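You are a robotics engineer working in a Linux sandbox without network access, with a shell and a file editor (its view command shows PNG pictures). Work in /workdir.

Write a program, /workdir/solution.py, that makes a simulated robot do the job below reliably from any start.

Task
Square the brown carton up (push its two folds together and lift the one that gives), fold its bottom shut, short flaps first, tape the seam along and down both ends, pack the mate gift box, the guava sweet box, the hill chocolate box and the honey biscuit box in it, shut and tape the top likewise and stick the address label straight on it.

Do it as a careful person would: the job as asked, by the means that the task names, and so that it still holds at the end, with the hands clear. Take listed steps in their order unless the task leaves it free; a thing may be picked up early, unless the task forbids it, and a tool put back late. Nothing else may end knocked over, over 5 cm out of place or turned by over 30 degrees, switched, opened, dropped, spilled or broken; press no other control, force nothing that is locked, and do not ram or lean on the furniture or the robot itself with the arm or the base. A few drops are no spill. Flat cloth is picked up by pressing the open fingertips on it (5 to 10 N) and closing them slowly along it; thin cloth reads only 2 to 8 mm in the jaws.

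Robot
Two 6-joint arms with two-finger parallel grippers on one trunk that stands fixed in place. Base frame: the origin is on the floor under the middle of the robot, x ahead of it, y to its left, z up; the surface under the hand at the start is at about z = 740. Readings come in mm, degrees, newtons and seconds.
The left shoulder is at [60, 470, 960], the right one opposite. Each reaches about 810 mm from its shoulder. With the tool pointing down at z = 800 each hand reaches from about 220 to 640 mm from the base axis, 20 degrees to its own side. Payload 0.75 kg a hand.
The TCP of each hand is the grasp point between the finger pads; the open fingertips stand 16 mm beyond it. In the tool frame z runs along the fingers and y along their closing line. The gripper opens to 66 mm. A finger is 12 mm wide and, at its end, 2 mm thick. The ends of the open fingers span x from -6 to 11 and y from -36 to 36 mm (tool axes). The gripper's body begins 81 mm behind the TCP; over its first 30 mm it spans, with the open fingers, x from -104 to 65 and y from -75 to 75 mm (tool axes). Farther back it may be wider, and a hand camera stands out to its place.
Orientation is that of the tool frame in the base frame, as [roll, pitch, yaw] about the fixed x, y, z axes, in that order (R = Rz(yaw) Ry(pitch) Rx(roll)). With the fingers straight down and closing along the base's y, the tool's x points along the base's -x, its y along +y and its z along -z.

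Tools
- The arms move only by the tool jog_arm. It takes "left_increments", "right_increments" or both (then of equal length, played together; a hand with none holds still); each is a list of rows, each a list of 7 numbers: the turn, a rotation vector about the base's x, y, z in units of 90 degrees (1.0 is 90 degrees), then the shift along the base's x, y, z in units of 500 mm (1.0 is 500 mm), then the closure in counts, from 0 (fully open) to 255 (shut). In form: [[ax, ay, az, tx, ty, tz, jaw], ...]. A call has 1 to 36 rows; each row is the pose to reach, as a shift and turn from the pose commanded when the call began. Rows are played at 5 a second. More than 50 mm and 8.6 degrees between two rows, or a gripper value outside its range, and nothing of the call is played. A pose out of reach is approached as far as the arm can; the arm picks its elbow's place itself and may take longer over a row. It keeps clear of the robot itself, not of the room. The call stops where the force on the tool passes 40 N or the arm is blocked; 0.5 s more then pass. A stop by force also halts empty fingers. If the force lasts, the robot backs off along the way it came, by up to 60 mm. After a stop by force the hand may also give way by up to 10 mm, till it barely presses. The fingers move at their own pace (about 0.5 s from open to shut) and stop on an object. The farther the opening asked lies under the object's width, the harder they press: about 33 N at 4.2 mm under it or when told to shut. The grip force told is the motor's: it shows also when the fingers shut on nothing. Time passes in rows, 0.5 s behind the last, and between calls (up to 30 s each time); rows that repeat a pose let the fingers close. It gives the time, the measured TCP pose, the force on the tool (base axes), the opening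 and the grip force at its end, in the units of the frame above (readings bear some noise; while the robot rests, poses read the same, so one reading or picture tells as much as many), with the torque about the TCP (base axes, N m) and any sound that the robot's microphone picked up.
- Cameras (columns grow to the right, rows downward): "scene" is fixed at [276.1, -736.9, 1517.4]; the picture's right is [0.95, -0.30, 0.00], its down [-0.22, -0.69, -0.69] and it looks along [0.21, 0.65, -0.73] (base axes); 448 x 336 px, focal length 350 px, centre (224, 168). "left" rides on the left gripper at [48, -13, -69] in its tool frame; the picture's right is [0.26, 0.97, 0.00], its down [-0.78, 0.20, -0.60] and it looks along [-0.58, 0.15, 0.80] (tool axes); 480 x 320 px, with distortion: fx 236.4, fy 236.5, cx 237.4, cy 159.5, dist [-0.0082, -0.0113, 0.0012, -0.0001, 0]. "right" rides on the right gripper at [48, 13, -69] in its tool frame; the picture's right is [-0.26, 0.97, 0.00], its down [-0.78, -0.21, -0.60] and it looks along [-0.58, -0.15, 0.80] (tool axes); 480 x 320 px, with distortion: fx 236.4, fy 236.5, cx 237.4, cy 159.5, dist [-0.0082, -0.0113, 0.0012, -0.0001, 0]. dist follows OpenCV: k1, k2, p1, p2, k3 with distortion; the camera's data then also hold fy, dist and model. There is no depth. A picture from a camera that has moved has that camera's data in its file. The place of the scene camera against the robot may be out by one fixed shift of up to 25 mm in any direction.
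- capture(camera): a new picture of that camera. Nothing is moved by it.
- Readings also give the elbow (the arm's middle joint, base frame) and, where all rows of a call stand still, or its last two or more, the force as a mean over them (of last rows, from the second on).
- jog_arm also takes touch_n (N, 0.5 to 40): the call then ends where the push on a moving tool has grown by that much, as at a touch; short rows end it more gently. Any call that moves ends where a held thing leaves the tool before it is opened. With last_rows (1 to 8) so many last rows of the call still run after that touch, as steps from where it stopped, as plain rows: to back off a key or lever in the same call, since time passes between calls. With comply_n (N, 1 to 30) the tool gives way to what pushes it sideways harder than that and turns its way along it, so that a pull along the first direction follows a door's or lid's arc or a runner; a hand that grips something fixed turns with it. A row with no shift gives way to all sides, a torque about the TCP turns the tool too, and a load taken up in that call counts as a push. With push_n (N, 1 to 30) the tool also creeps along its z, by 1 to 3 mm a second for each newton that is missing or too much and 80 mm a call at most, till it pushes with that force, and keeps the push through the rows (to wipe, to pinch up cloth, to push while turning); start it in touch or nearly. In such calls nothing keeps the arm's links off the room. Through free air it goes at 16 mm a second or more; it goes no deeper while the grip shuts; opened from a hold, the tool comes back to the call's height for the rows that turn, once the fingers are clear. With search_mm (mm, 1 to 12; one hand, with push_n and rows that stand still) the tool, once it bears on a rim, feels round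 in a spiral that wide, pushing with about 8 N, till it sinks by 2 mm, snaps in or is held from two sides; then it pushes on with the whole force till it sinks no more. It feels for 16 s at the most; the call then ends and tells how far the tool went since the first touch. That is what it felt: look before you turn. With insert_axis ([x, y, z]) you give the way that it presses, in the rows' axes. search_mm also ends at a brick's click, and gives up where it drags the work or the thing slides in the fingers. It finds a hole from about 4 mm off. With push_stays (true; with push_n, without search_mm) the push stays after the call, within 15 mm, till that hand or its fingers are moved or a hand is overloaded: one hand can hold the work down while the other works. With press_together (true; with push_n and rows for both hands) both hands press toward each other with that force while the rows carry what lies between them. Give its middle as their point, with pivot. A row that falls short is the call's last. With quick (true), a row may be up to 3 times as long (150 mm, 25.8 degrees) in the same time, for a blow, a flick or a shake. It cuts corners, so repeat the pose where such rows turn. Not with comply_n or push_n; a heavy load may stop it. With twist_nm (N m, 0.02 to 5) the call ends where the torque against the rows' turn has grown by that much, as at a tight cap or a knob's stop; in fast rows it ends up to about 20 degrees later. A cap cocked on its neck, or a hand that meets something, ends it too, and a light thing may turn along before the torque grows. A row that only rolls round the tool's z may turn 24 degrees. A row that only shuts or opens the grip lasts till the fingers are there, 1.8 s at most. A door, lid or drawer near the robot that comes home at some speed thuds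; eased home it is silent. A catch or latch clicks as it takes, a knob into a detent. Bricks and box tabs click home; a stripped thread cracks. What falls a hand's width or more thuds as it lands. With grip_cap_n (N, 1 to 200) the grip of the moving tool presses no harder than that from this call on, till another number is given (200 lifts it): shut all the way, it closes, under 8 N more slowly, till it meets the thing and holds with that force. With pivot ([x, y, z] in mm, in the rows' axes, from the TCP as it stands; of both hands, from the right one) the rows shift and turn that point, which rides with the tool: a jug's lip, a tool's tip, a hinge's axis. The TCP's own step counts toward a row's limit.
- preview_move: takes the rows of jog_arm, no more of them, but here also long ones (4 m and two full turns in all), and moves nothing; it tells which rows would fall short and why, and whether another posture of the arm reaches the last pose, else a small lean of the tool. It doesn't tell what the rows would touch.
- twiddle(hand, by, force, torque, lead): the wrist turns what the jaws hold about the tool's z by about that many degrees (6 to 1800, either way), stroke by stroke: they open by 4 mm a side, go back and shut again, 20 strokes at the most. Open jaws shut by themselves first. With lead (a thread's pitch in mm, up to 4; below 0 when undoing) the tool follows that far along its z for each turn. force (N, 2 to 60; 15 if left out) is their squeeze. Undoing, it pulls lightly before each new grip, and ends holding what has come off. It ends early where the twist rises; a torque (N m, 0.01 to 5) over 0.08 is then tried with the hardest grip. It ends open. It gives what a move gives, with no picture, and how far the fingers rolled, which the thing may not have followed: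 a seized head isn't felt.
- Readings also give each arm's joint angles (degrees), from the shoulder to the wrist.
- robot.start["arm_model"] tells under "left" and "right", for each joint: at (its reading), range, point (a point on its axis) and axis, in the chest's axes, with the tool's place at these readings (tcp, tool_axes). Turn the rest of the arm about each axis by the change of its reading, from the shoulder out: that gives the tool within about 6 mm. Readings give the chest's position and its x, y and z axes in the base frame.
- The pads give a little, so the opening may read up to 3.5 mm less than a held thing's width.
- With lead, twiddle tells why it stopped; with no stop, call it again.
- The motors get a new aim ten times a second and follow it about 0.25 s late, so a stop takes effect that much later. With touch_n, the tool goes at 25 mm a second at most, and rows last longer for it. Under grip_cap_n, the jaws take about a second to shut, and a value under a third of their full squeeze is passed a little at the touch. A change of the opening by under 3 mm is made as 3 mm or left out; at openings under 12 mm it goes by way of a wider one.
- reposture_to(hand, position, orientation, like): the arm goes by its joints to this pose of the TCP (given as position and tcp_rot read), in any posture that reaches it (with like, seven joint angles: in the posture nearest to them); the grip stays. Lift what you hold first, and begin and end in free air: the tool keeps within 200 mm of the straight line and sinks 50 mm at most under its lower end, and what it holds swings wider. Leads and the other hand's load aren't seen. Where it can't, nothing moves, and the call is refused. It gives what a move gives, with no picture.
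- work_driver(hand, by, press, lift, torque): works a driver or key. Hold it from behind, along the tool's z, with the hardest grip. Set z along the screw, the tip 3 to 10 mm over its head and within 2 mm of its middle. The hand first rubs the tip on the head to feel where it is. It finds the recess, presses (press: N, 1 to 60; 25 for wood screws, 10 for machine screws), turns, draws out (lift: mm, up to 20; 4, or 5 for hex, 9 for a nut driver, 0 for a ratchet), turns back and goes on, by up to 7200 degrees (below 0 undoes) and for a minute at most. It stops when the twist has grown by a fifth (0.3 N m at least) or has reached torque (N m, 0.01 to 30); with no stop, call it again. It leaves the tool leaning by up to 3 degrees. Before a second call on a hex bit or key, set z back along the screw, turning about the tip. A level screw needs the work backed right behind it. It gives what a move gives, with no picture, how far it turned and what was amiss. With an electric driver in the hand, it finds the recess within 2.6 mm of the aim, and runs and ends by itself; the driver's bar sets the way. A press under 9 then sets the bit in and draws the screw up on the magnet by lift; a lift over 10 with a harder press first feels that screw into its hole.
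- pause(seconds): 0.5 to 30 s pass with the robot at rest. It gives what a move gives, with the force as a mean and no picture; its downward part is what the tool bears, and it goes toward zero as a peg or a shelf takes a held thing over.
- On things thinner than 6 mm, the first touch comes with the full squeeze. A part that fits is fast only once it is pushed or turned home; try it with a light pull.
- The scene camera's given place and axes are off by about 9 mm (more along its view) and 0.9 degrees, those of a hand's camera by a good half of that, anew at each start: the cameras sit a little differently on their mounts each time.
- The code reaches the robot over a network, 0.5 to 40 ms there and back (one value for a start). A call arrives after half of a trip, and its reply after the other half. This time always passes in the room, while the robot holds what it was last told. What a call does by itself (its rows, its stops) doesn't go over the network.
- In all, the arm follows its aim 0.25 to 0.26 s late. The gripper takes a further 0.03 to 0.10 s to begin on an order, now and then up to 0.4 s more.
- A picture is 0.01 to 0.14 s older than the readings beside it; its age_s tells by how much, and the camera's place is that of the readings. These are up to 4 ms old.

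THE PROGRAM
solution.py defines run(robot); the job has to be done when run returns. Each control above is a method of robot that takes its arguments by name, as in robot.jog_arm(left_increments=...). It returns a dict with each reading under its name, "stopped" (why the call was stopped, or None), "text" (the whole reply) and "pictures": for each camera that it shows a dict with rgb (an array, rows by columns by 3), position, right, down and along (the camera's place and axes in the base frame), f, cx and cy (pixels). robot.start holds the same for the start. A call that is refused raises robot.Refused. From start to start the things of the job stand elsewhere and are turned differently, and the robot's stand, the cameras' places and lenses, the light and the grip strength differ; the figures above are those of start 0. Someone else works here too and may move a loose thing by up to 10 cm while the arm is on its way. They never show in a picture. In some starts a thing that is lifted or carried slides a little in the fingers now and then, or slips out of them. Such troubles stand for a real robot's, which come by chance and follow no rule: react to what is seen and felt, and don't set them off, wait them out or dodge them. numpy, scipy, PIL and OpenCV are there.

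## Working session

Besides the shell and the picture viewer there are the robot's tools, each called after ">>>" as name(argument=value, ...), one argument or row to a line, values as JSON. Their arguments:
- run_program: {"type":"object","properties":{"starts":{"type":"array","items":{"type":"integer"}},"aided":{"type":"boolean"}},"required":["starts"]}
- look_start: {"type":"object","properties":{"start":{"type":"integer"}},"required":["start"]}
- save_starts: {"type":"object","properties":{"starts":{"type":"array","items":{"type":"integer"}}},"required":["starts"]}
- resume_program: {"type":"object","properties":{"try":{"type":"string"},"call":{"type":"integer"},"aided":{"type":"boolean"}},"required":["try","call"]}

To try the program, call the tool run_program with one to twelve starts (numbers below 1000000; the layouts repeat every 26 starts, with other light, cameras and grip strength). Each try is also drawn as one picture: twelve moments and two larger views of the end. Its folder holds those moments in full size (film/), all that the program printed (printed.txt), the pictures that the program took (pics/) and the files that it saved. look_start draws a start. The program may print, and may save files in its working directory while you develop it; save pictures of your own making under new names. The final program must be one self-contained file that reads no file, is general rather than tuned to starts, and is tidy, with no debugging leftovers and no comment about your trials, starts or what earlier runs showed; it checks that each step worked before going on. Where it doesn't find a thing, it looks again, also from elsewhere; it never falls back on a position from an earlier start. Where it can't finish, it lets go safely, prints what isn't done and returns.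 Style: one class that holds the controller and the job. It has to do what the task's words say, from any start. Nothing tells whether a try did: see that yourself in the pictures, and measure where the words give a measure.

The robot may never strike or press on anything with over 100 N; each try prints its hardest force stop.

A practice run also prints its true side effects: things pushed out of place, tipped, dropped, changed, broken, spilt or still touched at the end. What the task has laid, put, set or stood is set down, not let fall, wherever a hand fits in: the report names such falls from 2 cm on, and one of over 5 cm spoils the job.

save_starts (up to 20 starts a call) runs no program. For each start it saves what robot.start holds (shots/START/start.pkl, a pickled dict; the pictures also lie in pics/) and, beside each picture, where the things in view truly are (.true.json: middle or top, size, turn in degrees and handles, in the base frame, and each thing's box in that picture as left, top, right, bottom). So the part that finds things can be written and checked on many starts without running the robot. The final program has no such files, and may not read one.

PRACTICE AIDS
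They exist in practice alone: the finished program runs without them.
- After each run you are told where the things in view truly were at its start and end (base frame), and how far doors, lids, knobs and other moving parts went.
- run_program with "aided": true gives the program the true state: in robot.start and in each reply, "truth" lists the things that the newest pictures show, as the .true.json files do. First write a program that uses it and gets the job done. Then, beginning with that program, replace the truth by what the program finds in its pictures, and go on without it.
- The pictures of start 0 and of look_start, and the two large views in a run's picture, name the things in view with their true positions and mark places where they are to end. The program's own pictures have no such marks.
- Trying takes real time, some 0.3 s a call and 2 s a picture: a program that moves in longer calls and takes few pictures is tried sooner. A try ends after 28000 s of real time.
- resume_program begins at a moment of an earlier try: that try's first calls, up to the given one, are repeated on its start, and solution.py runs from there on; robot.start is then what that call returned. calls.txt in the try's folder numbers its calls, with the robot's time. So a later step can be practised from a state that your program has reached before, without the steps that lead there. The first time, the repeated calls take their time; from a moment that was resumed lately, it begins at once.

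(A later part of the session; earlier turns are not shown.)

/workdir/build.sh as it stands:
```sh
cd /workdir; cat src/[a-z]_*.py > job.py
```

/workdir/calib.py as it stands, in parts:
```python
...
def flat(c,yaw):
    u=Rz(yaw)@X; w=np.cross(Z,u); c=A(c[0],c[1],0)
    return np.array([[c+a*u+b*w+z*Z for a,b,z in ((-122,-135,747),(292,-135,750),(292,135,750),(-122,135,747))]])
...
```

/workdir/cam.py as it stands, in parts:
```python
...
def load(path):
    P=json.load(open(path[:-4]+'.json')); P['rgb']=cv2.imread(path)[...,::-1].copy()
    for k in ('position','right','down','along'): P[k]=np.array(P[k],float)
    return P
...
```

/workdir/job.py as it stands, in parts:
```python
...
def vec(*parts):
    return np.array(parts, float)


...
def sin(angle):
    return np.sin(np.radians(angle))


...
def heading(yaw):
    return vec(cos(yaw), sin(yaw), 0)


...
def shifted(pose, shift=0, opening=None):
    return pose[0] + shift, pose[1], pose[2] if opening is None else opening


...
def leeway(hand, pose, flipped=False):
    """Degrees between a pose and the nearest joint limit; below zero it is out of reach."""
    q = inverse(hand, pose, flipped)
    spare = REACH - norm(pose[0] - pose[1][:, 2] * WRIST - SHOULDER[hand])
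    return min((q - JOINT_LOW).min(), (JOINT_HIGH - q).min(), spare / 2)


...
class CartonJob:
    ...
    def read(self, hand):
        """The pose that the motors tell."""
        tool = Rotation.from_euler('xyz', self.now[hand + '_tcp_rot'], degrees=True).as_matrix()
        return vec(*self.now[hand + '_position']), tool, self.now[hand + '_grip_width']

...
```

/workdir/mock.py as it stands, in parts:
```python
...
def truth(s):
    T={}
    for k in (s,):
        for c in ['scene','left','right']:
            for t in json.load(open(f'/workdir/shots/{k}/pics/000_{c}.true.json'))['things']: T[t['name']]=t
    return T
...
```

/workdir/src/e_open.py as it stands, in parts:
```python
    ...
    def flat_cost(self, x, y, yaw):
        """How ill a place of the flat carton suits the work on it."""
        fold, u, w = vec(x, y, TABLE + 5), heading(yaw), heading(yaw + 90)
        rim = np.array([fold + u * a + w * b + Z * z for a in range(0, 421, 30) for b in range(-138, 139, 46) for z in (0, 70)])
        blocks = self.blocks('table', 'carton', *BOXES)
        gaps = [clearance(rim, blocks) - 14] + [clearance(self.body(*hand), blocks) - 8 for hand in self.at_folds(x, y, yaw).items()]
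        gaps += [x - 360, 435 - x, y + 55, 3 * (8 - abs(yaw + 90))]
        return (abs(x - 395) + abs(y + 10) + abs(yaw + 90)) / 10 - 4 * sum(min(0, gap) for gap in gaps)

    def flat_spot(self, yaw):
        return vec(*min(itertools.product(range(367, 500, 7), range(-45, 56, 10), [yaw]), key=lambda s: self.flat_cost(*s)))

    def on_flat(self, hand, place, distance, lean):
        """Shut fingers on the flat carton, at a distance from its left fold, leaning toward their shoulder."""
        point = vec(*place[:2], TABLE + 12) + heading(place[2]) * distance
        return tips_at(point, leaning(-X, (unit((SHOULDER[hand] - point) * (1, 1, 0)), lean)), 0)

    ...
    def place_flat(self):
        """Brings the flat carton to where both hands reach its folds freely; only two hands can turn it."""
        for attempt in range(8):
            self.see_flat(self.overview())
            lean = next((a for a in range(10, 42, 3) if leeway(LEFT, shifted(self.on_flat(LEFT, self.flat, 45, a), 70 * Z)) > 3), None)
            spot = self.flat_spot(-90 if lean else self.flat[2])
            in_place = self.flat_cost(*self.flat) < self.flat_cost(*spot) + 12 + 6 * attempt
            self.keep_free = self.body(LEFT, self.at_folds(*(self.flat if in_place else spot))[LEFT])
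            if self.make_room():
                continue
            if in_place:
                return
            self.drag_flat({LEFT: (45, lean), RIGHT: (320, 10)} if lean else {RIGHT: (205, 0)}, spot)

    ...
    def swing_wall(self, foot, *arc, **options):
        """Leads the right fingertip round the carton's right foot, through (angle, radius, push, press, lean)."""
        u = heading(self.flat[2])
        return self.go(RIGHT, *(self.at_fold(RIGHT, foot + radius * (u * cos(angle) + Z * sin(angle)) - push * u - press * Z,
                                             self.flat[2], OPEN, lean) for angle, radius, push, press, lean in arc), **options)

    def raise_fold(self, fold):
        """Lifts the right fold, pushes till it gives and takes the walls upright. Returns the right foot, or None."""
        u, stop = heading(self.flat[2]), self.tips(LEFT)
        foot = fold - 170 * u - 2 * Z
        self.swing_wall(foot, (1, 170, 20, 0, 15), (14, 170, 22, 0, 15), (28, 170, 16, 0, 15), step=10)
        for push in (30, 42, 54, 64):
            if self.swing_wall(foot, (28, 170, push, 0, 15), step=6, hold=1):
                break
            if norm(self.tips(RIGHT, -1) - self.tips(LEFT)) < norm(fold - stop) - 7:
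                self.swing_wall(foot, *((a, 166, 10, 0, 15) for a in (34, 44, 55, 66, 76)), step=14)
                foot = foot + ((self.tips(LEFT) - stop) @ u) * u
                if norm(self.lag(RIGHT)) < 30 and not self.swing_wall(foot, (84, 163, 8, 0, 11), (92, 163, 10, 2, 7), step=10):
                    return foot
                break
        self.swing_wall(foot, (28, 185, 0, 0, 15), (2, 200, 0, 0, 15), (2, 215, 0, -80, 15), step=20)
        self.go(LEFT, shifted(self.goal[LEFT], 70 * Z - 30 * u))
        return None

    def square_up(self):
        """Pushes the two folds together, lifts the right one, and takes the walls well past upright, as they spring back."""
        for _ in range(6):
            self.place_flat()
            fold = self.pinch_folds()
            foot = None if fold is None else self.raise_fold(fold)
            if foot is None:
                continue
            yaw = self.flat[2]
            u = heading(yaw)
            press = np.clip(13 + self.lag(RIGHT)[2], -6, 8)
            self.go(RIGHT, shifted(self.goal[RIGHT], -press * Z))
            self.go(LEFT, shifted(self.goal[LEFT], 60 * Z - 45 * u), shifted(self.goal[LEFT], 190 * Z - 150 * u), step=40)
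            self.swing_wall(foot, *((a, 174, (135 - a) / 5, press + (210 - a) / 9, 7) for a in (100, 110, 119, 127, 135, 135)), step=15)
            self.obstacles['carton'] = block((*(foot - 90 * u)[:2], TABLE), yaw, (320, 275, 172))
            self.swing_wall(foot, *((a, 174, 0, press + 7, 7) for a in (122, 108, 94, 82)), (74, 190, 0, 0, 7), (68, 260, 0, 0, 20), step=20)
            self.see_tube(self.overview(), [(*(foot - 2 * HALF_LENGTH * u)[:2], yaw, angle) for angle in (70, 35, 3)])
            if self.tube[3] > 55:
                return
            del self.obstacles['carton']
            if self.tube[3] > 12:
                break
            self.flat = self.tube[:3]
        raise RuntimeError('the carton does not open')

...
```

View /workdir/view/a.png

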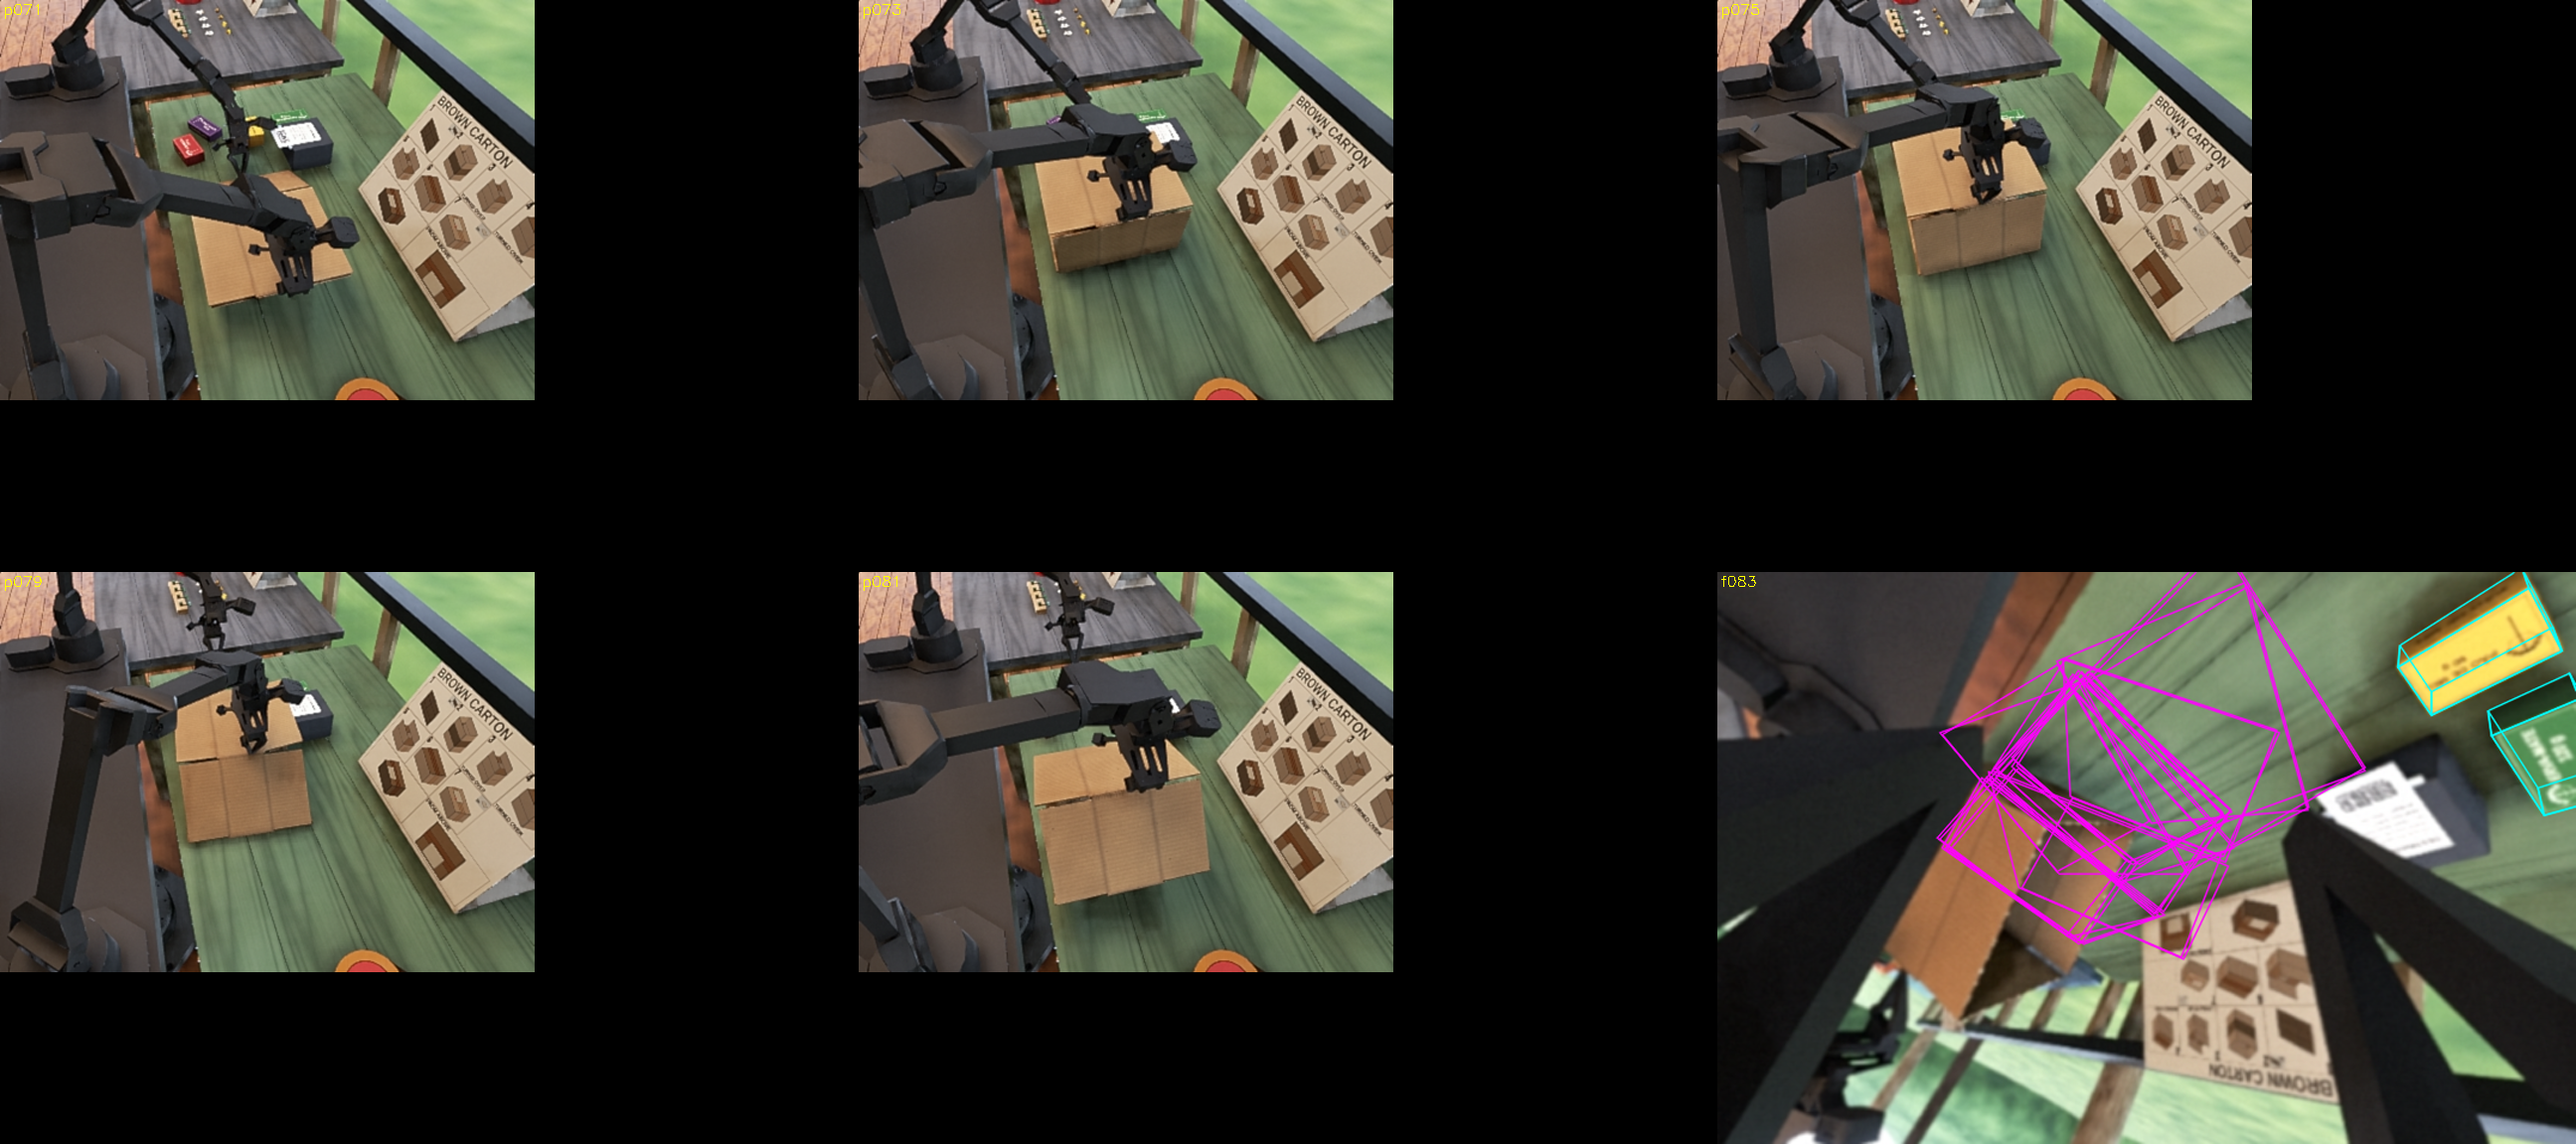

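```bash
cd /workdir; python3 - <<'E'
import cv2,numpy as np
R='runs/078_start0/'
ims=[cv2.resize(cv2.imread(R+n+'.png')[80:260,130:310],None,fx=3.5,fy=3.5,interpolation=cv2.INTER_CUBIC) for n in('p075','p079','p081')]
a=np.hstack(ims)
b=np.hstack([cv2.resize(cv2.imread(R+'pics/'+f),(630,420)) for f in sorted(__import__('os').listdir(R+'pics')) if f.endswith('right.png')][-3:])
cv2.imwrite('view/a.png',np.vstack([a,b]))
E
ls runs/078_start0/pics | tail -20; cat runs/078_start0/printed.txt | tail -30
```

```text
087_scene.json
087_scene.png
089_scene.json
089_scene.png
094_scene.json
094_scene.png
096_scene.json
096_scene.png
098_left.json
098_left.png
099_right.json
099_right.png
101_left.json
101_left.png
102_right.json
102_right.png
104_left.json
104_left.png
105_right.json
105_right.png
== step 3 square the carton up: call 39, sim 46, wall 0
FAILED at call 90      ~~~~~~~~~~~^^
  File "/workdir/job.py", line 1063, in square_up
    self.see_tube(self.overview(), [(*(foot - 2 * HALF_LENGTH * u)[:2], yaw, angle) for angle in (70, 35, 3)])
    ~~~~~~~~~~~~~^^^^^^^^^^^^^^^^^^^^^^^^^^^^^^^^^^^^^^^^^^^^^^^^^^^^^^^^^^^^^^^^^^^^^^^^^^^^^^^^^^^^^^^^^^^^^
  File "/workdir/job.py", line 943, in see_tube
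    self.tube = self.find_card(views, tube_shape, guesses, (8, 8, 2, 4), (30, 30, 10, 20))
                ~~~~~~~~~~~~~~^^^^^^^^^^^^^^^^^^^^^^^^^^^^^^^^^^^^^^^^^^^^^^^^^^^^^^^^^^^^
  File "/workdir/job.py", line 937, in find_card
    raise RuntimeError('the carton is not to be seen as it should be')
RuntimeError: the carton is not to be seen as it should be
```

View /workdir/view/a.png

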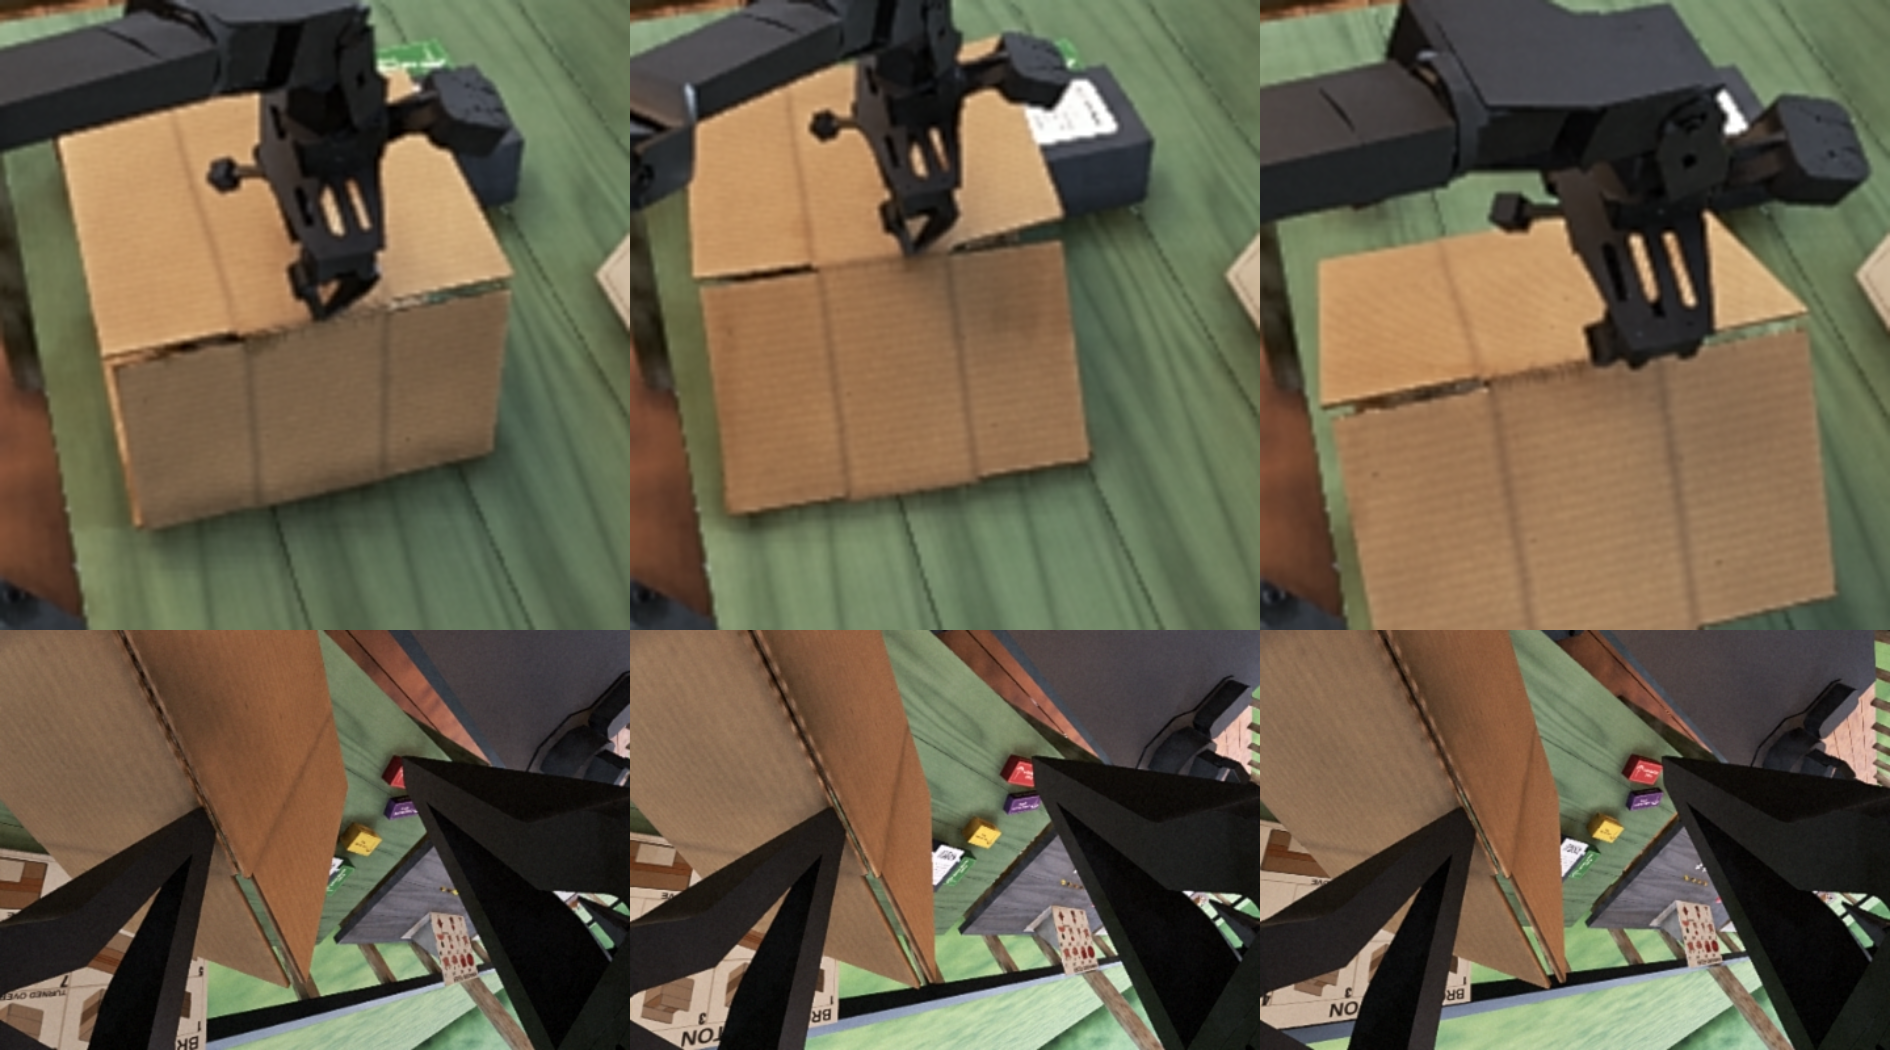

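```bash
cd /workdir; python3 - <<'E'
import re
p='src/e_open.py'; s=open(p).read()
s=s.replace("""        rim = np.array([fold + u * a + w * b + Z * z for a in range(0, 421, 30) for b in range(-138, 139, 46) for z in (0, 70)])
""","""        rim = np.array([fold + u * a + w * b + Z * max(z, -a) for a in range(-75, 421, 25) for b in range(-138, 139, 46) for z in (0, 70)])
""")
s=s.replace("(84, 163, 8, 0, 11), (92, 163, 10, 2, 7), step=10)","(84, 159, 8, 0, 17), (92, 150, 10, 2, 18), step=10)")
s=s.replace("""            self.swing_wall(foot, *((a, 174, (135 - a) / 5, press + (210 - a) / 9, 7) for a in (100, 110, 119, 127, 135, 135)), step=15)
""","""            self.swing_wall(foot, *((a, 174 - 20 / sin(a), (150 - a) / 6, press + (140 - a) / 9, 18) for a in (100, 110, 119, 127, 135, 135)), step=15)
""")
s=s.replace("""self.swing_wall(foot, *((a, 174, 0, press + 7, 7) for a in (122, 108, 94, 82)), (74, 190, 0, 0, 7), (68, 260, 0, 0, 20), step=20)""",
"""self.swing_wall(foot, *((a, 174 - 20 / sin(a), -4, press, 18) for a in (122, 108, 94, 82)), (68, 180, 0, 0, 18), (65, 260, 0, 0, 20), step=20)""")
open(p,'w').write(s)
E
sh build.sh; cat mall.sh; cat mock.py; cat solution.py
```

```text
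cd /workdir; seq 0 25 | xargs -P 2 -I{} sh -c 'python3 mock.py {} > /tmp/m{}.txt'
"""kinematic dry run of job.py: python3 mock.py START..."""
import sys,pickle,json,traceback,time
sys.path.insert(0,'/workdir')
from job import *
import job
np.set_printoptions(precision=0,suppress=True,linewidth=200)
def where(): return '>'.join('%s:%d'%(f.name,f.lineno) for f in traceback.extract_stack() if f.filename.endswith('job.py') and f.name not in('go','move','grip','send','run','<lambda>','<genexpr>'))[-70:]
def truth(s):
    T={}
    for k in (s,):
        for c in ['scene','left','right']:
            for t in json.load(open(f'/workdir/shots/{k}/pics/000_{c}.true.json'))['things']: T[t['name']]=t
    return T
from scipy.spatial import cKDTree
def _box(x,y,d): return np.array(list(itertools.product(*[np.linspace(a,b,2+int((b-a)/9)) for a,b in (x,y,d)])))
_fix=np.vstack([_box((-22,22),(-75,75),(97,121)),_box((-120,-22),(-25,25),(111,156)),_box((45,70),(-30,30),(80,125)),_box((-30,30),(-30,30),(121,240))])
def dense(pose):
    F=[(x*(6+.325*d),sd*(pose[2]/2+y*(2+.46*d)),d) for d in range(0,80,8) for x in (-1,0,1) for y in (0,1) for sd in (-1,1)]
    return (np.vstack([F,_fix])*(1,1,-1)+Z*16)@pose[1].T+pose[0]
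def hands(a,b): return cKDTree(dense(a)).query(dense(b))[0].min()
class Rob:
    class Refused(Exception): pass
    def __init__(s,n):
        s.start=pickle.load(open(f'/workdir/shots/{n}/start.pkl','rb')); s.r={k:v for k,v in s.start.items() if k!='pictures'}; s.t=0; s.calls=0; s.pics=0; s.j=None; s.seen=set()
        s.cmd={h:(vec(*s.r[h+'_position'])+Z*8,np.diag([-1.,1,-1]),66) for h in HANDS}
    def warn(s,kind,*a):
        w=where()
        if (w,kind) not in s.seen: s.seen.add((w,kind)); print('  ',w,kind,*a)
    def put(s,h,pose,q):
        p=nudged(h,pose,q,sag(q)); s.cmd[h]=pose
        s.r[h+'_position']=p[0]; s.r[h+'_tcp_rot']=Rotation.from_matrix(p[1]).as_euler('xyz',degrees=True); s.r[h+'_grip_width']=pose[2]; s.r[h+'_joint angles']=np.insert(q,2,0)
    def out(s): s.calls+=1; return dict(s.r,stopped=None,text='heard: snap',time_s=s.t)
    def jog_arm(s,**kw):
        c0=dict(s.cmd); hs=[h for h in HANDS if h+'_increments' in kw]; n=len(kw[hs[0]+'_increments']); worst={}
        for k in range(n):
            for h in hs:
                w=np.array(kw[h+'_increments'][k]); pose=(c0[h][0]+w[3:6]*500,turn(w[:3]*90)@c0[h][1],66*(1-w[6]/255)); f=3 if kw.get('quick') else 1
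                assert steps(s.cmd[h],pose,50*f,8.6*f)<=1,'row too long'
                q0=np.delete(s.r[h+'_joint angles'],2); fl=min((False,True),key=lambda f:np.abs(inverse(h,pose,f)-q0).sum()); q=inverse(h,pose,fl)
                def note(kind,v,*a):
                    if v<0 and v<worst.get(kind,(0,))[0]: worst[kind]=(round(v),)+a
                note(h+' reach',leeway(h,pose,fl)-1.5,pose[0],q); note(h+' jump',60-np.abs(q-q0).max(),q0,q)
                s.put(h,pose,q); P=s.j.body(h,pose)
                for name,b in s.j.obstacles.items():
                    if name=='table': note(h+' table',clearance(P[8:],[b])+6,pose[0])
                    elif 'take_box' in where() and 'box' in name: pass
                    elif name!='carton' or kw.get('quick'): note(h+' '+name,clearance(P,[b])+(0 if name!='carton' else 6),pose[0])
            if norm(s.cmd[LEFT][0]-s.cmd[RIGHT][0])<400: note('hands',hands(s.cmd[LEFT],s.cmd[RIGHT])-20)
        for k,v in worst.items(): s.warn(k,*v)
        s.t+=n*.2+.5; return s.out()
    def reposture_to(s,hand,position,orientation,like):
        pose=(vec(*position),Rotation.from_euler('xyz',orientation,degrees=True).as_matrix(),s.cmd[hand][2]); q=np.delete(like,2)
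        if leeway(hand,pose,q[4]<0)<2: s.warn('repost reach',q)
        s.put(hand,pose,q); s.t+=4; return s.out()
    def pause(s,seconds): s.t+=seconds; return s.out()
class Dry(CartonJob):
    def look(self,hand): self.robot.pics+=1; return SimpleNamespace(hand=hand)
    def holds(self,*a): return True
    def lag(self,hand): return -heading(self.flat[2])*20 if 'pinch_folds' in where() and 'settle' not in where() else np.zeros(3)
    def tips(self,hand,side=0):
        p=super().tips(hand,side)
        if 'raise_fold' in where() and hand==RIGHT: p=p+heading(self.flat[2])*18
        if 'pinch_folds' in where(): p[2]=max(p[2],TABLE); p=p+heading(self.flat[2])*18*(hand==RIGHT and p[2]>744)
        return p
    def cover(self,views,shape,guess,strides): return vec(*guess)
    def fit(self,views,model,guess,spread,*a,**k): return vec(*guess),np.zeros(len(guess)),1
    def seek_box(self,name,views,*a): return self.boxes.get(name)
    def seek_gun(self,*a): return True
    def seek_label(self,*a): return True
    def study(self,views):
        T=self.T
        if 'brown carton' in T: c=T['brown carton']; self.flat=vec(*(vec(*c['centre'])-122*heading(c['yaw']))[:2],c['yaw'])
        else: c=T['brown carton back wall']; self.flat=vec(*(vec(*c['centre'])-292*heading(-90))[:2],-90)
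        for n,(col,size) in BOXES.items():
            t=T.get(n,dict(centre=(400,290,0),yaw=0)); self.note_box(n,SimpleNamespace(foot=vec(*t['centre'][:2],TABLE),yaw=t['yaw'],size=size))
        t=T.get('label feeder',dict(centre=(self.flat[0]+230,self.flat[1]+110,0),yaw=-90)); yaw=t['yaw']+90; self.label=vec(*(vec(*t['centre'])-26*heading(yaw))[:2],yaw)
        self.note_label()
        t=T.get('red tape gun',dict(centre=(460,self.flat[1]-540,0),yaw=15)); self.gun=vec(*t['centre'][:2],t['yaw']); self.obstacles['gun']=block((*self.gun[:2],TABLE),self.gun[2],(307,125,58))
        x,y=self.cells[...,0],self.cells[...,1]; self.tabletop=(x>215)&(x<760)&(y<480); self.keep_free=self.body(LEFT,self.at_folds(*self.flat_spot(-90))[LEFT]); self.floor=self.tabletop&((self.cells-vec(*self.flat[:2],TABLE))@heading(self.flat[2])<0)
if __name__=='__main__':
  for n in map(int,sys.argv[1:]):
    r=Rob(n); j=Dry(r); r.j=j; j.T=truth(n); print('start',n); out=[]
    try:
        for name,step in j.steps():
            t,c=r.t,time.process_time(); step(); name=='make room' and print('   ',[(*b.foot[:2].astype(int).tolist(),int(b.yaw),j.well_placed(k,b)) for k,b in j.boxes.items()]); name[:6]=='square' and print('    flat',j.flat,round(j.flat_cost(*j.flat))); out.append('%s %.0f+%.0f'%(name.split()[0]+name.split()[-1][:3],r.t-t,time.process_time()-c))
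    except Exception as e: print('  FAILED',name,repr(e),where() or traceback.format_exc()[-400:] if not isinstance(e,RuntimeError) else '')
    print('   t %.0f calls %d pics %d'%(r.t,r.calls,r.pics),'; '.join(out))
import sys; sys.path.insert(0,'/workdir')
from devrun import *
def run(robot): main(robot,src=75,first=3,last=10,watch=(r'swing_wall',r'(trap_short|long)_flaps:\d+$',r'tape:\d+$',r'turn_over:\d+$'))
```

```bash
cd /workdir; time sh mall.sh; for n in $(seq 0 25); do grep -v "take_gun\|put_gun" /tmp/m$n.txt | cut -c1-170 | grep -v "^   t "; done
```

```text
start 0
    [(315, 300, 90, True), (315, 165, 90, True), (405, 195, 90, True), (497, 194, -89, True)]
    flat [381. -15. -90.] 2
start 1
   make_room:909>park:894>take_box:853 left label -2 [479.  22. 785.]
   make_room:909>park:894>take_box:855 left label 0 [479.  22. 785.]
   make_room:909>park:895>travel:471 left feeder -8 [472.  28. 849.]
   make_room:909>park:895>travel:471 left label -4 [471.  29. 855.]
    [(330, 300, 90, True), (274, 159, 28, True), (510, 195, 90, True), (391, 173, -62, True)]
    flat [367. -45. -90.] 58
start 2
    [(465, 165, 90, True), (330, 165, 90, True), (400, 290, 0, True), (555, 150, 90, True)]
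    flat [395. -15. -90.] 0
start 3
    [(555, 165, 90, True), (330, 165, 90, True), (345, 300, 90, True), (465, 150, 90, True)]
    flat [395. -15. -83.] 1
   stick_label:1398>take_label:1390 left label 0 [614.   1. 833.]
start 4
    [(555, 195, 90, True), (285, 165, 90, True), (465, 165, 90, True), (375, 195, 90, True)]
    flat [367. -15. -90.] 58
start 5
    [(465, 165, 90, True), (477, 296, -6, True), (300, 150, 15, True), (307, 262, 112, True)]
    flat [373. -14. -87.] 6
start 6
    [(555, 165, 90, True), (345, 180, 90, True), (345, 315, 90, True), (456, 152, 101, True)]
    flat [367. -15. -90.] 11
start 7
    [(345, 315, 90, True), (358, 186, -2, True), (555, 180, 90, True), (465, 150, 90, True)]
   square_up:1050>place_flat:999>drag_flat:982 left reach -1 [ 439. -127.  751.] [58. 69. 41. -0. 32. 63.]
    flat [395. -15. -90.] 0
start 8
   make_room:909>park:896 left table 0 [345. 179. 766.]
   make_room:909>park:897>put_box:875 left table 0 [345. 179. 766.]
    [(525, 165, 90, True), (345, 180, 90, True), (345, 315, 90, True), (435, 150, 90, True)]
   square_up:1050>place_flat:995>make_room:909>park:896 left table 0 [330. 179. 766.]
   square_up:1050>place_flat:995>make_room:909>park:897>put_box:875 left table 0 [330. 179. 766.]
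    flat [367. -15. -90.] 64
   tape:1284 right feeder -11 [ 555. -155.  999.]
   tape:1286 right feeder -13 [ 547. -153. 1012.]
   tape:1287 right label -3 [ 524. -141. 1025.]
start 9
    [(495, 270, 90, True), (378, 274, -16, True), (270, 285, 75, True), (369, 173, -35, True)]
    flat [388. -45. -90.] 4
   turn_over:1320 left label -1 [423.  21. 866.]
   turn_over:1322 left label -4 [419.  12. 867.]
   stick_label:1398>take_label:1392 left label -1 [496. 132. 827.]
start 10
    [(510, 210, 105, True), (387, 202, 169, True), (345, 330, 75, True), (270, 210, 90, True)]
    flat [367. -15. -90.] 3
start 11
    [(345, 390, 90, True), (341, 250, -101, True), (495, 150, 15, True), (518, 261, -157, True)]
    flat [395.  15. -90.] 2
start 12
    [(285, 165, 75, True), (299, 292, 13, True), (510, 159, -25, True), (495, 317, 56, True)]
    flat [388.  35. -90.] 5
start 13
    [(555, 270, 75, True), (309, 264, -138, True), (490, 172, -16, True), (434, 314, -30, True)]
    flat [381.  55. -90.] 8
start 14
    [(435, 315, 90, True), (323, 180, 4, True), (345, 300, 90, True), (505, 211, 21, True)]
    flat [395. -15. -90.] 0
start 15
   make_room:909>park:895>travel:471 left label 0 [504.  13. 845.]
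    [(285, 285, 90, True), (400, 290, 0, True), (450, 165, 105, True), (330, 150, 90, True)]
    flat [395. -15. -90.] 0
start 16
    [(247, 227, -108, True), (417, 314, -87, True), (510, 330, 90, True), (315, 360, 90, True)]
   square_up:1051>pinch_folds:1011 left feeder -1 [390.  56. 756.]
   square_up:1051>pinch_folds:1011 right gun -2 [ 389. -359.  757.]
   square_up:1051>pinch_folds:1014 left feeder -1 [390.  56. 756.]
    flat [388.  35. -90.] 81
   turn_over:1320 left label -3 [422.  21. 869.]
   turn_over:1322 left label -2 [418.  13. 871.]
   stick_label:1398>take_label:1392 left label -2 [440. 208. 824.]
start 17
    [(345, 300, 90, True), (300, 165, 90, True), (555, 165, 90, True), (446, 164, 9, True)]
    flat [367. -15. -90.] 11
start 18
   make_room:909>park:895>travel:471 left label -4 [446. 134. 850.]
    [(345, 315, 90, True), (300, 180, 90, True), (525, 225, 90, True), (435, 180, 90, True)]
   square_up:1051>pinch_folds:1011 left label -4 [373. -23. 755.]
   square_up:1051>pinch_folds:1014 left label -4 [373. -23. 755.]
    flat [370. -43. -90.] 82
   turn_over:1322 left label -1 [412.  -5. 871.]
   stick_label:1398>take_label:1392 left label 0 [489. 107. 827.]
start 19
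   make_room:909>park:896 left table 0 [269. 195. 772.]
   make_room:909>park:897>put_box:875 left table 0 [269. 195. 772.]
    [(465, 165, 75, True), (570, 165, 90, True), (373, 202, 66, True), (270, 195, 75, True)]
    flat [374. -15. -90.] 3
start 20
    [(285, 330, 45, True), (326, 238, -137, True), (405, 360, 90, True), (458, 236, -9, True)]
    flat [395. -15. -90.] 0
   pack:1363>pack_box:1347>take_box:851 left stand -2 [272. 308. 805.]
start 21
    [(600, 270, 90, True), (327, 191, 104, True), (345, 330, 90, True), (475, 276, -139, True)]
    flat [367. -15. -90.] 32
   turn_over:1320 left label -1 [423.  21. 869.]
   turn_over:1322 left label -1 [420.  12. 871.]
   stick_label:1398>take_label:1392 left label -1 [501. 136. 827.]
start 22
   make_room:909>park:895>travel:471 left label -2 [424.  48. 839.]
    [(420, 315, 90, True), (465, 180, 105, True), (555, 180, 105, True), (330, 225, 90, True)]
    flat [395.  55. -90.] 98
   stick_label:1398>take_label:1392 left label 0 [460.  55. 828.]
start 23
    [(300, 180, 30, True), (255, 266, 22, True), (360, 300, 120, True), (480, 195, 90, True)]
    flat [395.  55. -90.] 6
start 24
    [(570, 285, 90, True), (335, 355, -62, True), (330, 210, 0, True), (459, 270, 76, True)]
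    flat [395.  25. -90.] 4
start 25
    [(315, 300, 90, True), (300, 165, 90, True), (420, 330, 90, True), (425, 213, 172, True)]
    flat [388. -15. -90.] 1
   turn_over:1320 left label -3 [423.  21. 866.]
   turn_over:1322 left label -4 [419.  13. 867.]
   stick_label:1398>take_label:1392 left label -2 [482. 162. 826.]
real	1m56.910s
user	3m50.096s
sys	0m1.487s
```

```bash
cd /workdir; python3 - <<'E'
from mock import *
for n in range(26):
    T=truth(n)
    f=lambda k:(T[k]['centre'],T[k].get('yaw')) if k in T else None
    print(n,'label',f('address label'),'feeder',f('label feeder'),'carton',f('brown carton'),'gun',f('red tape gun'))
E
python3 - <<'E'
import json
for t in json.load(open('/workdir/shots/0/pics/000_scene.true.json'))['things']:
    if 'label' in t['name']: print(t)
E
```

```text
0 label ([590.0, 80.0, 815.0], -90.0) feeder ([616.0, 80.0, 777.0], -90.0) carton ([420.0, -165.0, 742.0], -90.0) gun None
1 label ([603.0, 21.0, 815.0], -103.0) feeder None carton ([329.0, -183.0, 742.0], -99.0) gun None
2 label ([615.0, -40.0, 815.0], -74.0) feeder ([640.0, -33.0, 777.0], -74.0) carton None gun None
3 label ([623.0, -37.0, 815.0], -88.0) feeder None carton ([476.0, -256.0, 742.0], -83.0) gun None
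4 label ([565.0, 43.0, 815.0], -102.0) feeder None carton ([335.0, -196.0, 742.0], -101.0) gun None
5 label ([641.0, 112.0, 815.0], -60.0) feeder ([663.0, 125.0, 777.0], -60.0) carton ([379.0, -136.0, 742.0], -87.0) gun None
6 label ([540.0, 30.0, 815.0], -90.0) feeder None carton ([370.0, -215.0, 742.0], -90.0) gun None
7 label ([572.0, 84.0, 815.0], -86.0) feeder None carton ([439.0, -205.0, 742.0], -92.0) gun None
8 label ([613.0, -59.0, 815.0], -62.0) feeder None carton ([380.0, -300.0, 742.0], -79.0) gun ([520.0, -660.0, 769.0], 8.0)
9 label ([549.0, 110.0, 815.0], -85.0) feeder ([575.0, 112.0, 777.0], -85.0) carton ([395.0, -171.0, 742.0], -76.0) gun None
10 label ([577.0, 72.0, 815.0], -71.0) feeder ([602.0, 81.0, 777.0], -71.0) carton ([377.0, -176.0, 742.0], -60.0) gun None
11 label ([590.0, 130.0, 815.0], -90.0) feeder None carton ([420.0, -115.0, 742.0], -90.0) gun None
12 label ([655.0, 160.0, 815.0], -88.0) feeder ([681.0, 161.0, 777.0], -88.0) carton ([496.0, -83.0, 742.0], -73.0) gun None
13 label ([613.0, 115.0, 815.0], -76.0) feeder ([638.0, 121.0, 777.0], -76.0) carton ([417.0, -67.0, 742.0], -90.0) gun None
14 label ([621.0, 104.0, 815.0], -74.0) feeder ([646.0, 111.0, 777.0], -74.0) carton ([444.0, -158.0, 742.0], -115.0) gun None
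15 label ([630.0, 72.0, 815.0], -95.0) feeder None carton None gun None
16 label ([490.0, 180.0, 815.0], -90.0) feeder ([516.0, 180.0, 777.0], -90.0) carton None gun None
17 label ([540.0, 30.0, 815.0], -90.0) feeder None carton ([370.0, -215.0, 742.0], -90.0) gun None
18 label ([540.0, 80.0, 815.0], -90.0) feeder ([566.0, 80.0, 777.0], -90.0) carton ([370.0, -165.0, 742.0], -90.0) gun None
19 label ([594.0, -27.0, 815.0], -120.0) feeder ([616.0, -40.0, 777.0], -120.0) carton ([408.0, -221.0, 742.0], -66.0) gun None
20 label ([629.0, 136.0, 815.0], -98.0) feeder ([655.0, 132.0, 777.0], -98.0) carton ([426.0, -142.0, 742.0], -112.0) gun None
21 label ([623.0, 36.0, 815.0], -91.0) feeder None carton ([349.0, -123.0, 742.0], -89.0) gun None
22 label ([551.0, 63.0, 815.0], -118.0) feeder None carton ([324.0, -202.0, 742.0], -82.0) gun ([439.0, -550.0, 769.0], 19.0)
23 label ([614.0, 117.0, 815.0], -106.0) feeder ([639.0, 110.0, 777.0], -106.0) carton ([286.0, -71.0, 742.0], -85.0) gun None
24 label ([607.0, 130.0, 815.0], -91.0) feeder ([633.0, 129.0, 777.0], -91.0) carton ([335.0, -102.0, 742.0], -87.0) gun None
25 label ([538.0, 149.0, 815.0], -76.0) feeder ([564.0, 155.0, 777.0], -76.0) carton ([339.0, -183.0, 742.0], -90.0) gun None
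{'name': 'address label', 'centre': [590.0, 80.0, 815.0], 'size': [76.0, 114.0, 0.0], 'yaw': -90.0, 'tilt': 0, 'foot_top_z': [814.0, 816.0], 'box': [227, 103, 269, 124]}
{'name': 'label feeder', 'centre': [616.0, 80.0, 777.0], 'size': [120.0, 118.0, 75.0], 'yaw': -90.0, 'tilt': 0, 'foot_top_z': [740.0, 815.0], 'box': [233, 98, 280, 144]}
```

```bash
cd /workdir; python3 - <<'E'
p='src/e_open.py'; s=open(p).read()
s=s.replace("gaps += [x - 360, 435 - x, y + 55, 3 * (8 - abs(yaw + 90))]","gaps += [x - 355, 435 - x, y + 112, 3 * (8 - abs(yaw + 90))]")
s=s.replace("itertools.product(range(367, 500, 7), range(-45, 56, 10), [yaw])","itertools.product(range(360, 500, 7), range(-105, 56, 10), [yaw])")
s=s.replace("""            lean = next((a for a in range(10, 42, 3) if leeway(LEFT, shifted(self.on_flat(LEFT, self.flat, 45, a), 70 * Z)) > 3), None)
            spot = self.flat_spot(-90 if lean else self.flat[2])
""","""            spot = self.flat_spot(-90)
            lean = next((a for a in range(10, 45, 3) if all(leeway(LEFT, shifted(self.on_flat(LEFT, place, 45, a), up * Z)) > 3
                                                            for place in (self.flat, spot) for up in (0, 70))), None)
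            spot = spot if lean else self.flat_spot(self.flat[2])
""")
open(p,'w').write(s)
p='mock.py'; s=open(p).read()
s=s.replace("""        t=T.get('label feeder',dict(centre=(self.flat[0]+230,self.flat[1]+110,0),yaw=-90)); yaw=t['yaw']+90; self.label=vec(*(vec(*t['centre'])-26*heading(yaw))[:2],yaw)
""","""        t=T['address label']; self.label=vec(*t['centre'][:2],t['yaw']+90)
""")
open(p,'w').write(s)
E
sh build.sh; python3 - <<'E'
import glob,pickle,re
seen={}
for f in glob.glob('/workdir/runs/*/*.pkl'):
    n=int(f.split('start')[1].split('/')[0])
    if n in seen: continue
    try: d=pickle.load(open(f,'rb'))
    except Exception as e: continue
    def walk(o,dep=0):
        if isinstance(o,dict):
            if o.get('name')=='red tape gun': return o
            for v in o.values():
                r=walk(v,dep+1) if dep<4 else None
                if r: return r
        elif isinstance(o,(list,tuple)):
            for v in o[:60]:
                r=walk(v,dep+1) if dep<4 else None
                if r: return r
    r=walk(d)
    if r: seen[n]=(r['centre'],r['yaw'],f.split('/')[3])
for n in sorted(seen): print(n,seen[n])
E
ls runs | sed 's/.*_start//' | sort -n | uniq -c | tr '\n' ' '
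```

```text
0 ([444.0, -606.0, 769.0], 10.0, '073_start0')
11 ([444.0, -556.0, 769.0], 10.0, '070_start11')
13 ([459.0, -453.0, 769.0], 37.0, '069_start13')
     20 0       1 4       1 11      54 13       1 24       1 39       1 65       1 91 
```

>>> resume_program(
  try="075_start0",
  call=39,
  aided=true,
)

```text
start 0: the program ran to its end; ended at 159 s after 98 calls; force stops 0; side effects: parcel back bottom is still touched; parcel front bottom is still touched; picture: runs/079_start0/film.png
truly, at the start (base frame, mm): brown carton middle [420.0, -165.0, 742.0], turned -90.0 degrees; mate gift box middle [330.0, 25.0, 760.0], turned 0.0 degrees; brown carton inside top [375.0, -165.0, 828.0], turned -90.0 degrees; guava sweet box middle [326.0, 167.0, 757.0], turned 131.0 degrees; hill chocolate box middle [481.0, 93.0, 753.0], turned -162.0 degrees; honey biscuit box middle [497.0, 194.0, 760.0], turned -89.0 degrees; address label middle [590.0, 80.0, 815.0], turned -90.0 degrees; brown carton left bottom flap middle [330.0, -130.0, 749.0], turned to 0.0 degrees (shut 90.0, open 0.0); brown carton front bottom flap middle [326.0, -165.0, 742.0], turned to 0.0 degrees (shut 90.0, open 0.0); brown carton left wall middle [420.0, -130.0, 749.0], turned to 2.0 degrees (shut 90.0, open 0.0); label feeder middle [616.0, 80.0, 777.0], turned -90.0 degrees; brown carton back bottom flap middle [326.0, -335.0, 752.0], turned to 0.0 degrees (shut 90.0, open 0.0); brown carton left top flap middle [510.0, -130.0, 749.0], turned to 0.0 degrees (shut 90.0, open 0.0); brown carton front top flap middle [514.0, -165.0, 742.0], turned to 0.0 degrees (shut 90.0, open 0.0); brown carton back wall middle [420.0, -335.0, 752.0], turned to 178.0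 degrees (shut 90.0, open 0.0); brown carton right bottom flap middle [330.0, -370.0, 745.0], turned to -0.0 degrees (shut 90.0, open 0.0)
truly, at the end (base frame, mm): brown carton middle [367.0, 55.0, 876.0], turned 154.0 degrees; mate gift box middle [621.0, 207.0, 760.0], turned -180.0 degrees; honey biscuit box middle [497.0, 194.0, 760.0], turned -89.0 degrees; address label middle [590.0, 80.0, 815.0], turned -90.0 degrees; brown carton back bottom flap middle [295.0, -89.0, 972.0], turned to 13.3 degrees (shut 90.0, open 0.0); brown carton front bottom flap middle [361.0, 43.0, 967.0], turned to 21.3 degrees (shut 90.0, open 0.0); brown carton back wall middle [290.0, -100.0, 880.0], turned to 90.4 degrees (shut 90.0, open 0.0); brown carton left bottom flap middle [400.0, -56.0, 929.0], turned to 83.9 degrees (shut 90.0, open 0.0); brown carton right bottom flap middle [258.0, 13.0, 930.0], turned to 82.2 degrees (shut 90.0, open 0.0); brown carton left wall middle [438.0, -76.0, 878.0], turned to 89.6 degrees (shut 90.0, open 0.0); brown carton right wall middle [219.0, 31.0, 878.0], turned to 89.6 degrees (shut 90.0, open 0.0); brown carton front top flap middle [364.0, 49.0, 782.0], turned to 6.9 degrees (shut 90.0, open 0.0); brown carton back top flap middle [288.0, -103.0, 786.0], turned to -1.1 degrees (shut 90.0, open 0.0); brown carton left top flap middle [437.0, -78.0, 788.0], turned to 0.1 degrees (shut 90.0, open 0.0); brown carton right top flap middle [218.0, 29.0, 788.0], turned to -0.1 degrees (shut 90.0, open 0.0); label feeder middle [616.0, 80.0, 777.0], turned -90.0 degrees
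truly, parts that move: brown carton left bottom flap turns from 90 (shut) to 0 (open) degrees: 0 at the start, -0.4 to 103.7 on the way, 83.9 at the end; brown carton front bottom flap turns from 90 (shut) to 0 (open) degrees: 0 at the start, -2.4 to 56 on the way, 21.3 at the end; brown carton left wall turns from 90 (shut) to 0 (open) degrees: 2 at the start, 2 to 135 on the way, 89.6 at the end; brown carton back bottom flap turns from 90 (shut) to 0 (open) degrees: 0 at the start, -3 to 15.3 on the way, 13.3 at the end; brown carton left top flap turns from 90 (shut) to 0 (open) degrees: 0 at the start, 0 to 0.1 on the way, 0.1 at the end; brown carton front top flap turns from 90 (shut) to 0 (open) degrees: 0 at the start, 0 to 6.9 on the way, 6.9 at the end; brown carton back wall turns from 90 (shut) to 0 (open) degrees: 178 at the start, 45 to 178 on the way, 90.4 at the end; brown carton right bottom flap turns from 90 (shut) to 0 (open) degrees: -0 at the start, -0.2 to 115.6 on the way, 82.2 at the end
== step 3 square the carton up: call 39, sim 46, wall 0
== step 4 stand it up: call 90, sim 98, wall 180
== step 5 fold the short bottom flaps: call 101, sim 119, wall 260
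== step 6 trap the short bottom flaps: call 115, sim 136, wall 340
== step 7 fold the long bottom flaps: call 130, sim 151, wall 418
FAILED at call 137 Traceback (most recent call last):
  File "/workdir/devrun.py", line 60, in main
    check(k); say('== step %d %s: call %d, sim %.0f, wall %.0f'%(k,steps[k][0],link.n,j.now['time_s'],time.time()-t0)); steps[k][1]()
                                                                                                                        ~~~~~~~~~~~^^
  File "/workdir/job.py", line 1204, in fold_long_flaps
    raise RuntimeError('the long flaps do not fold')
RuntimeError: the long flaps do not fold
```

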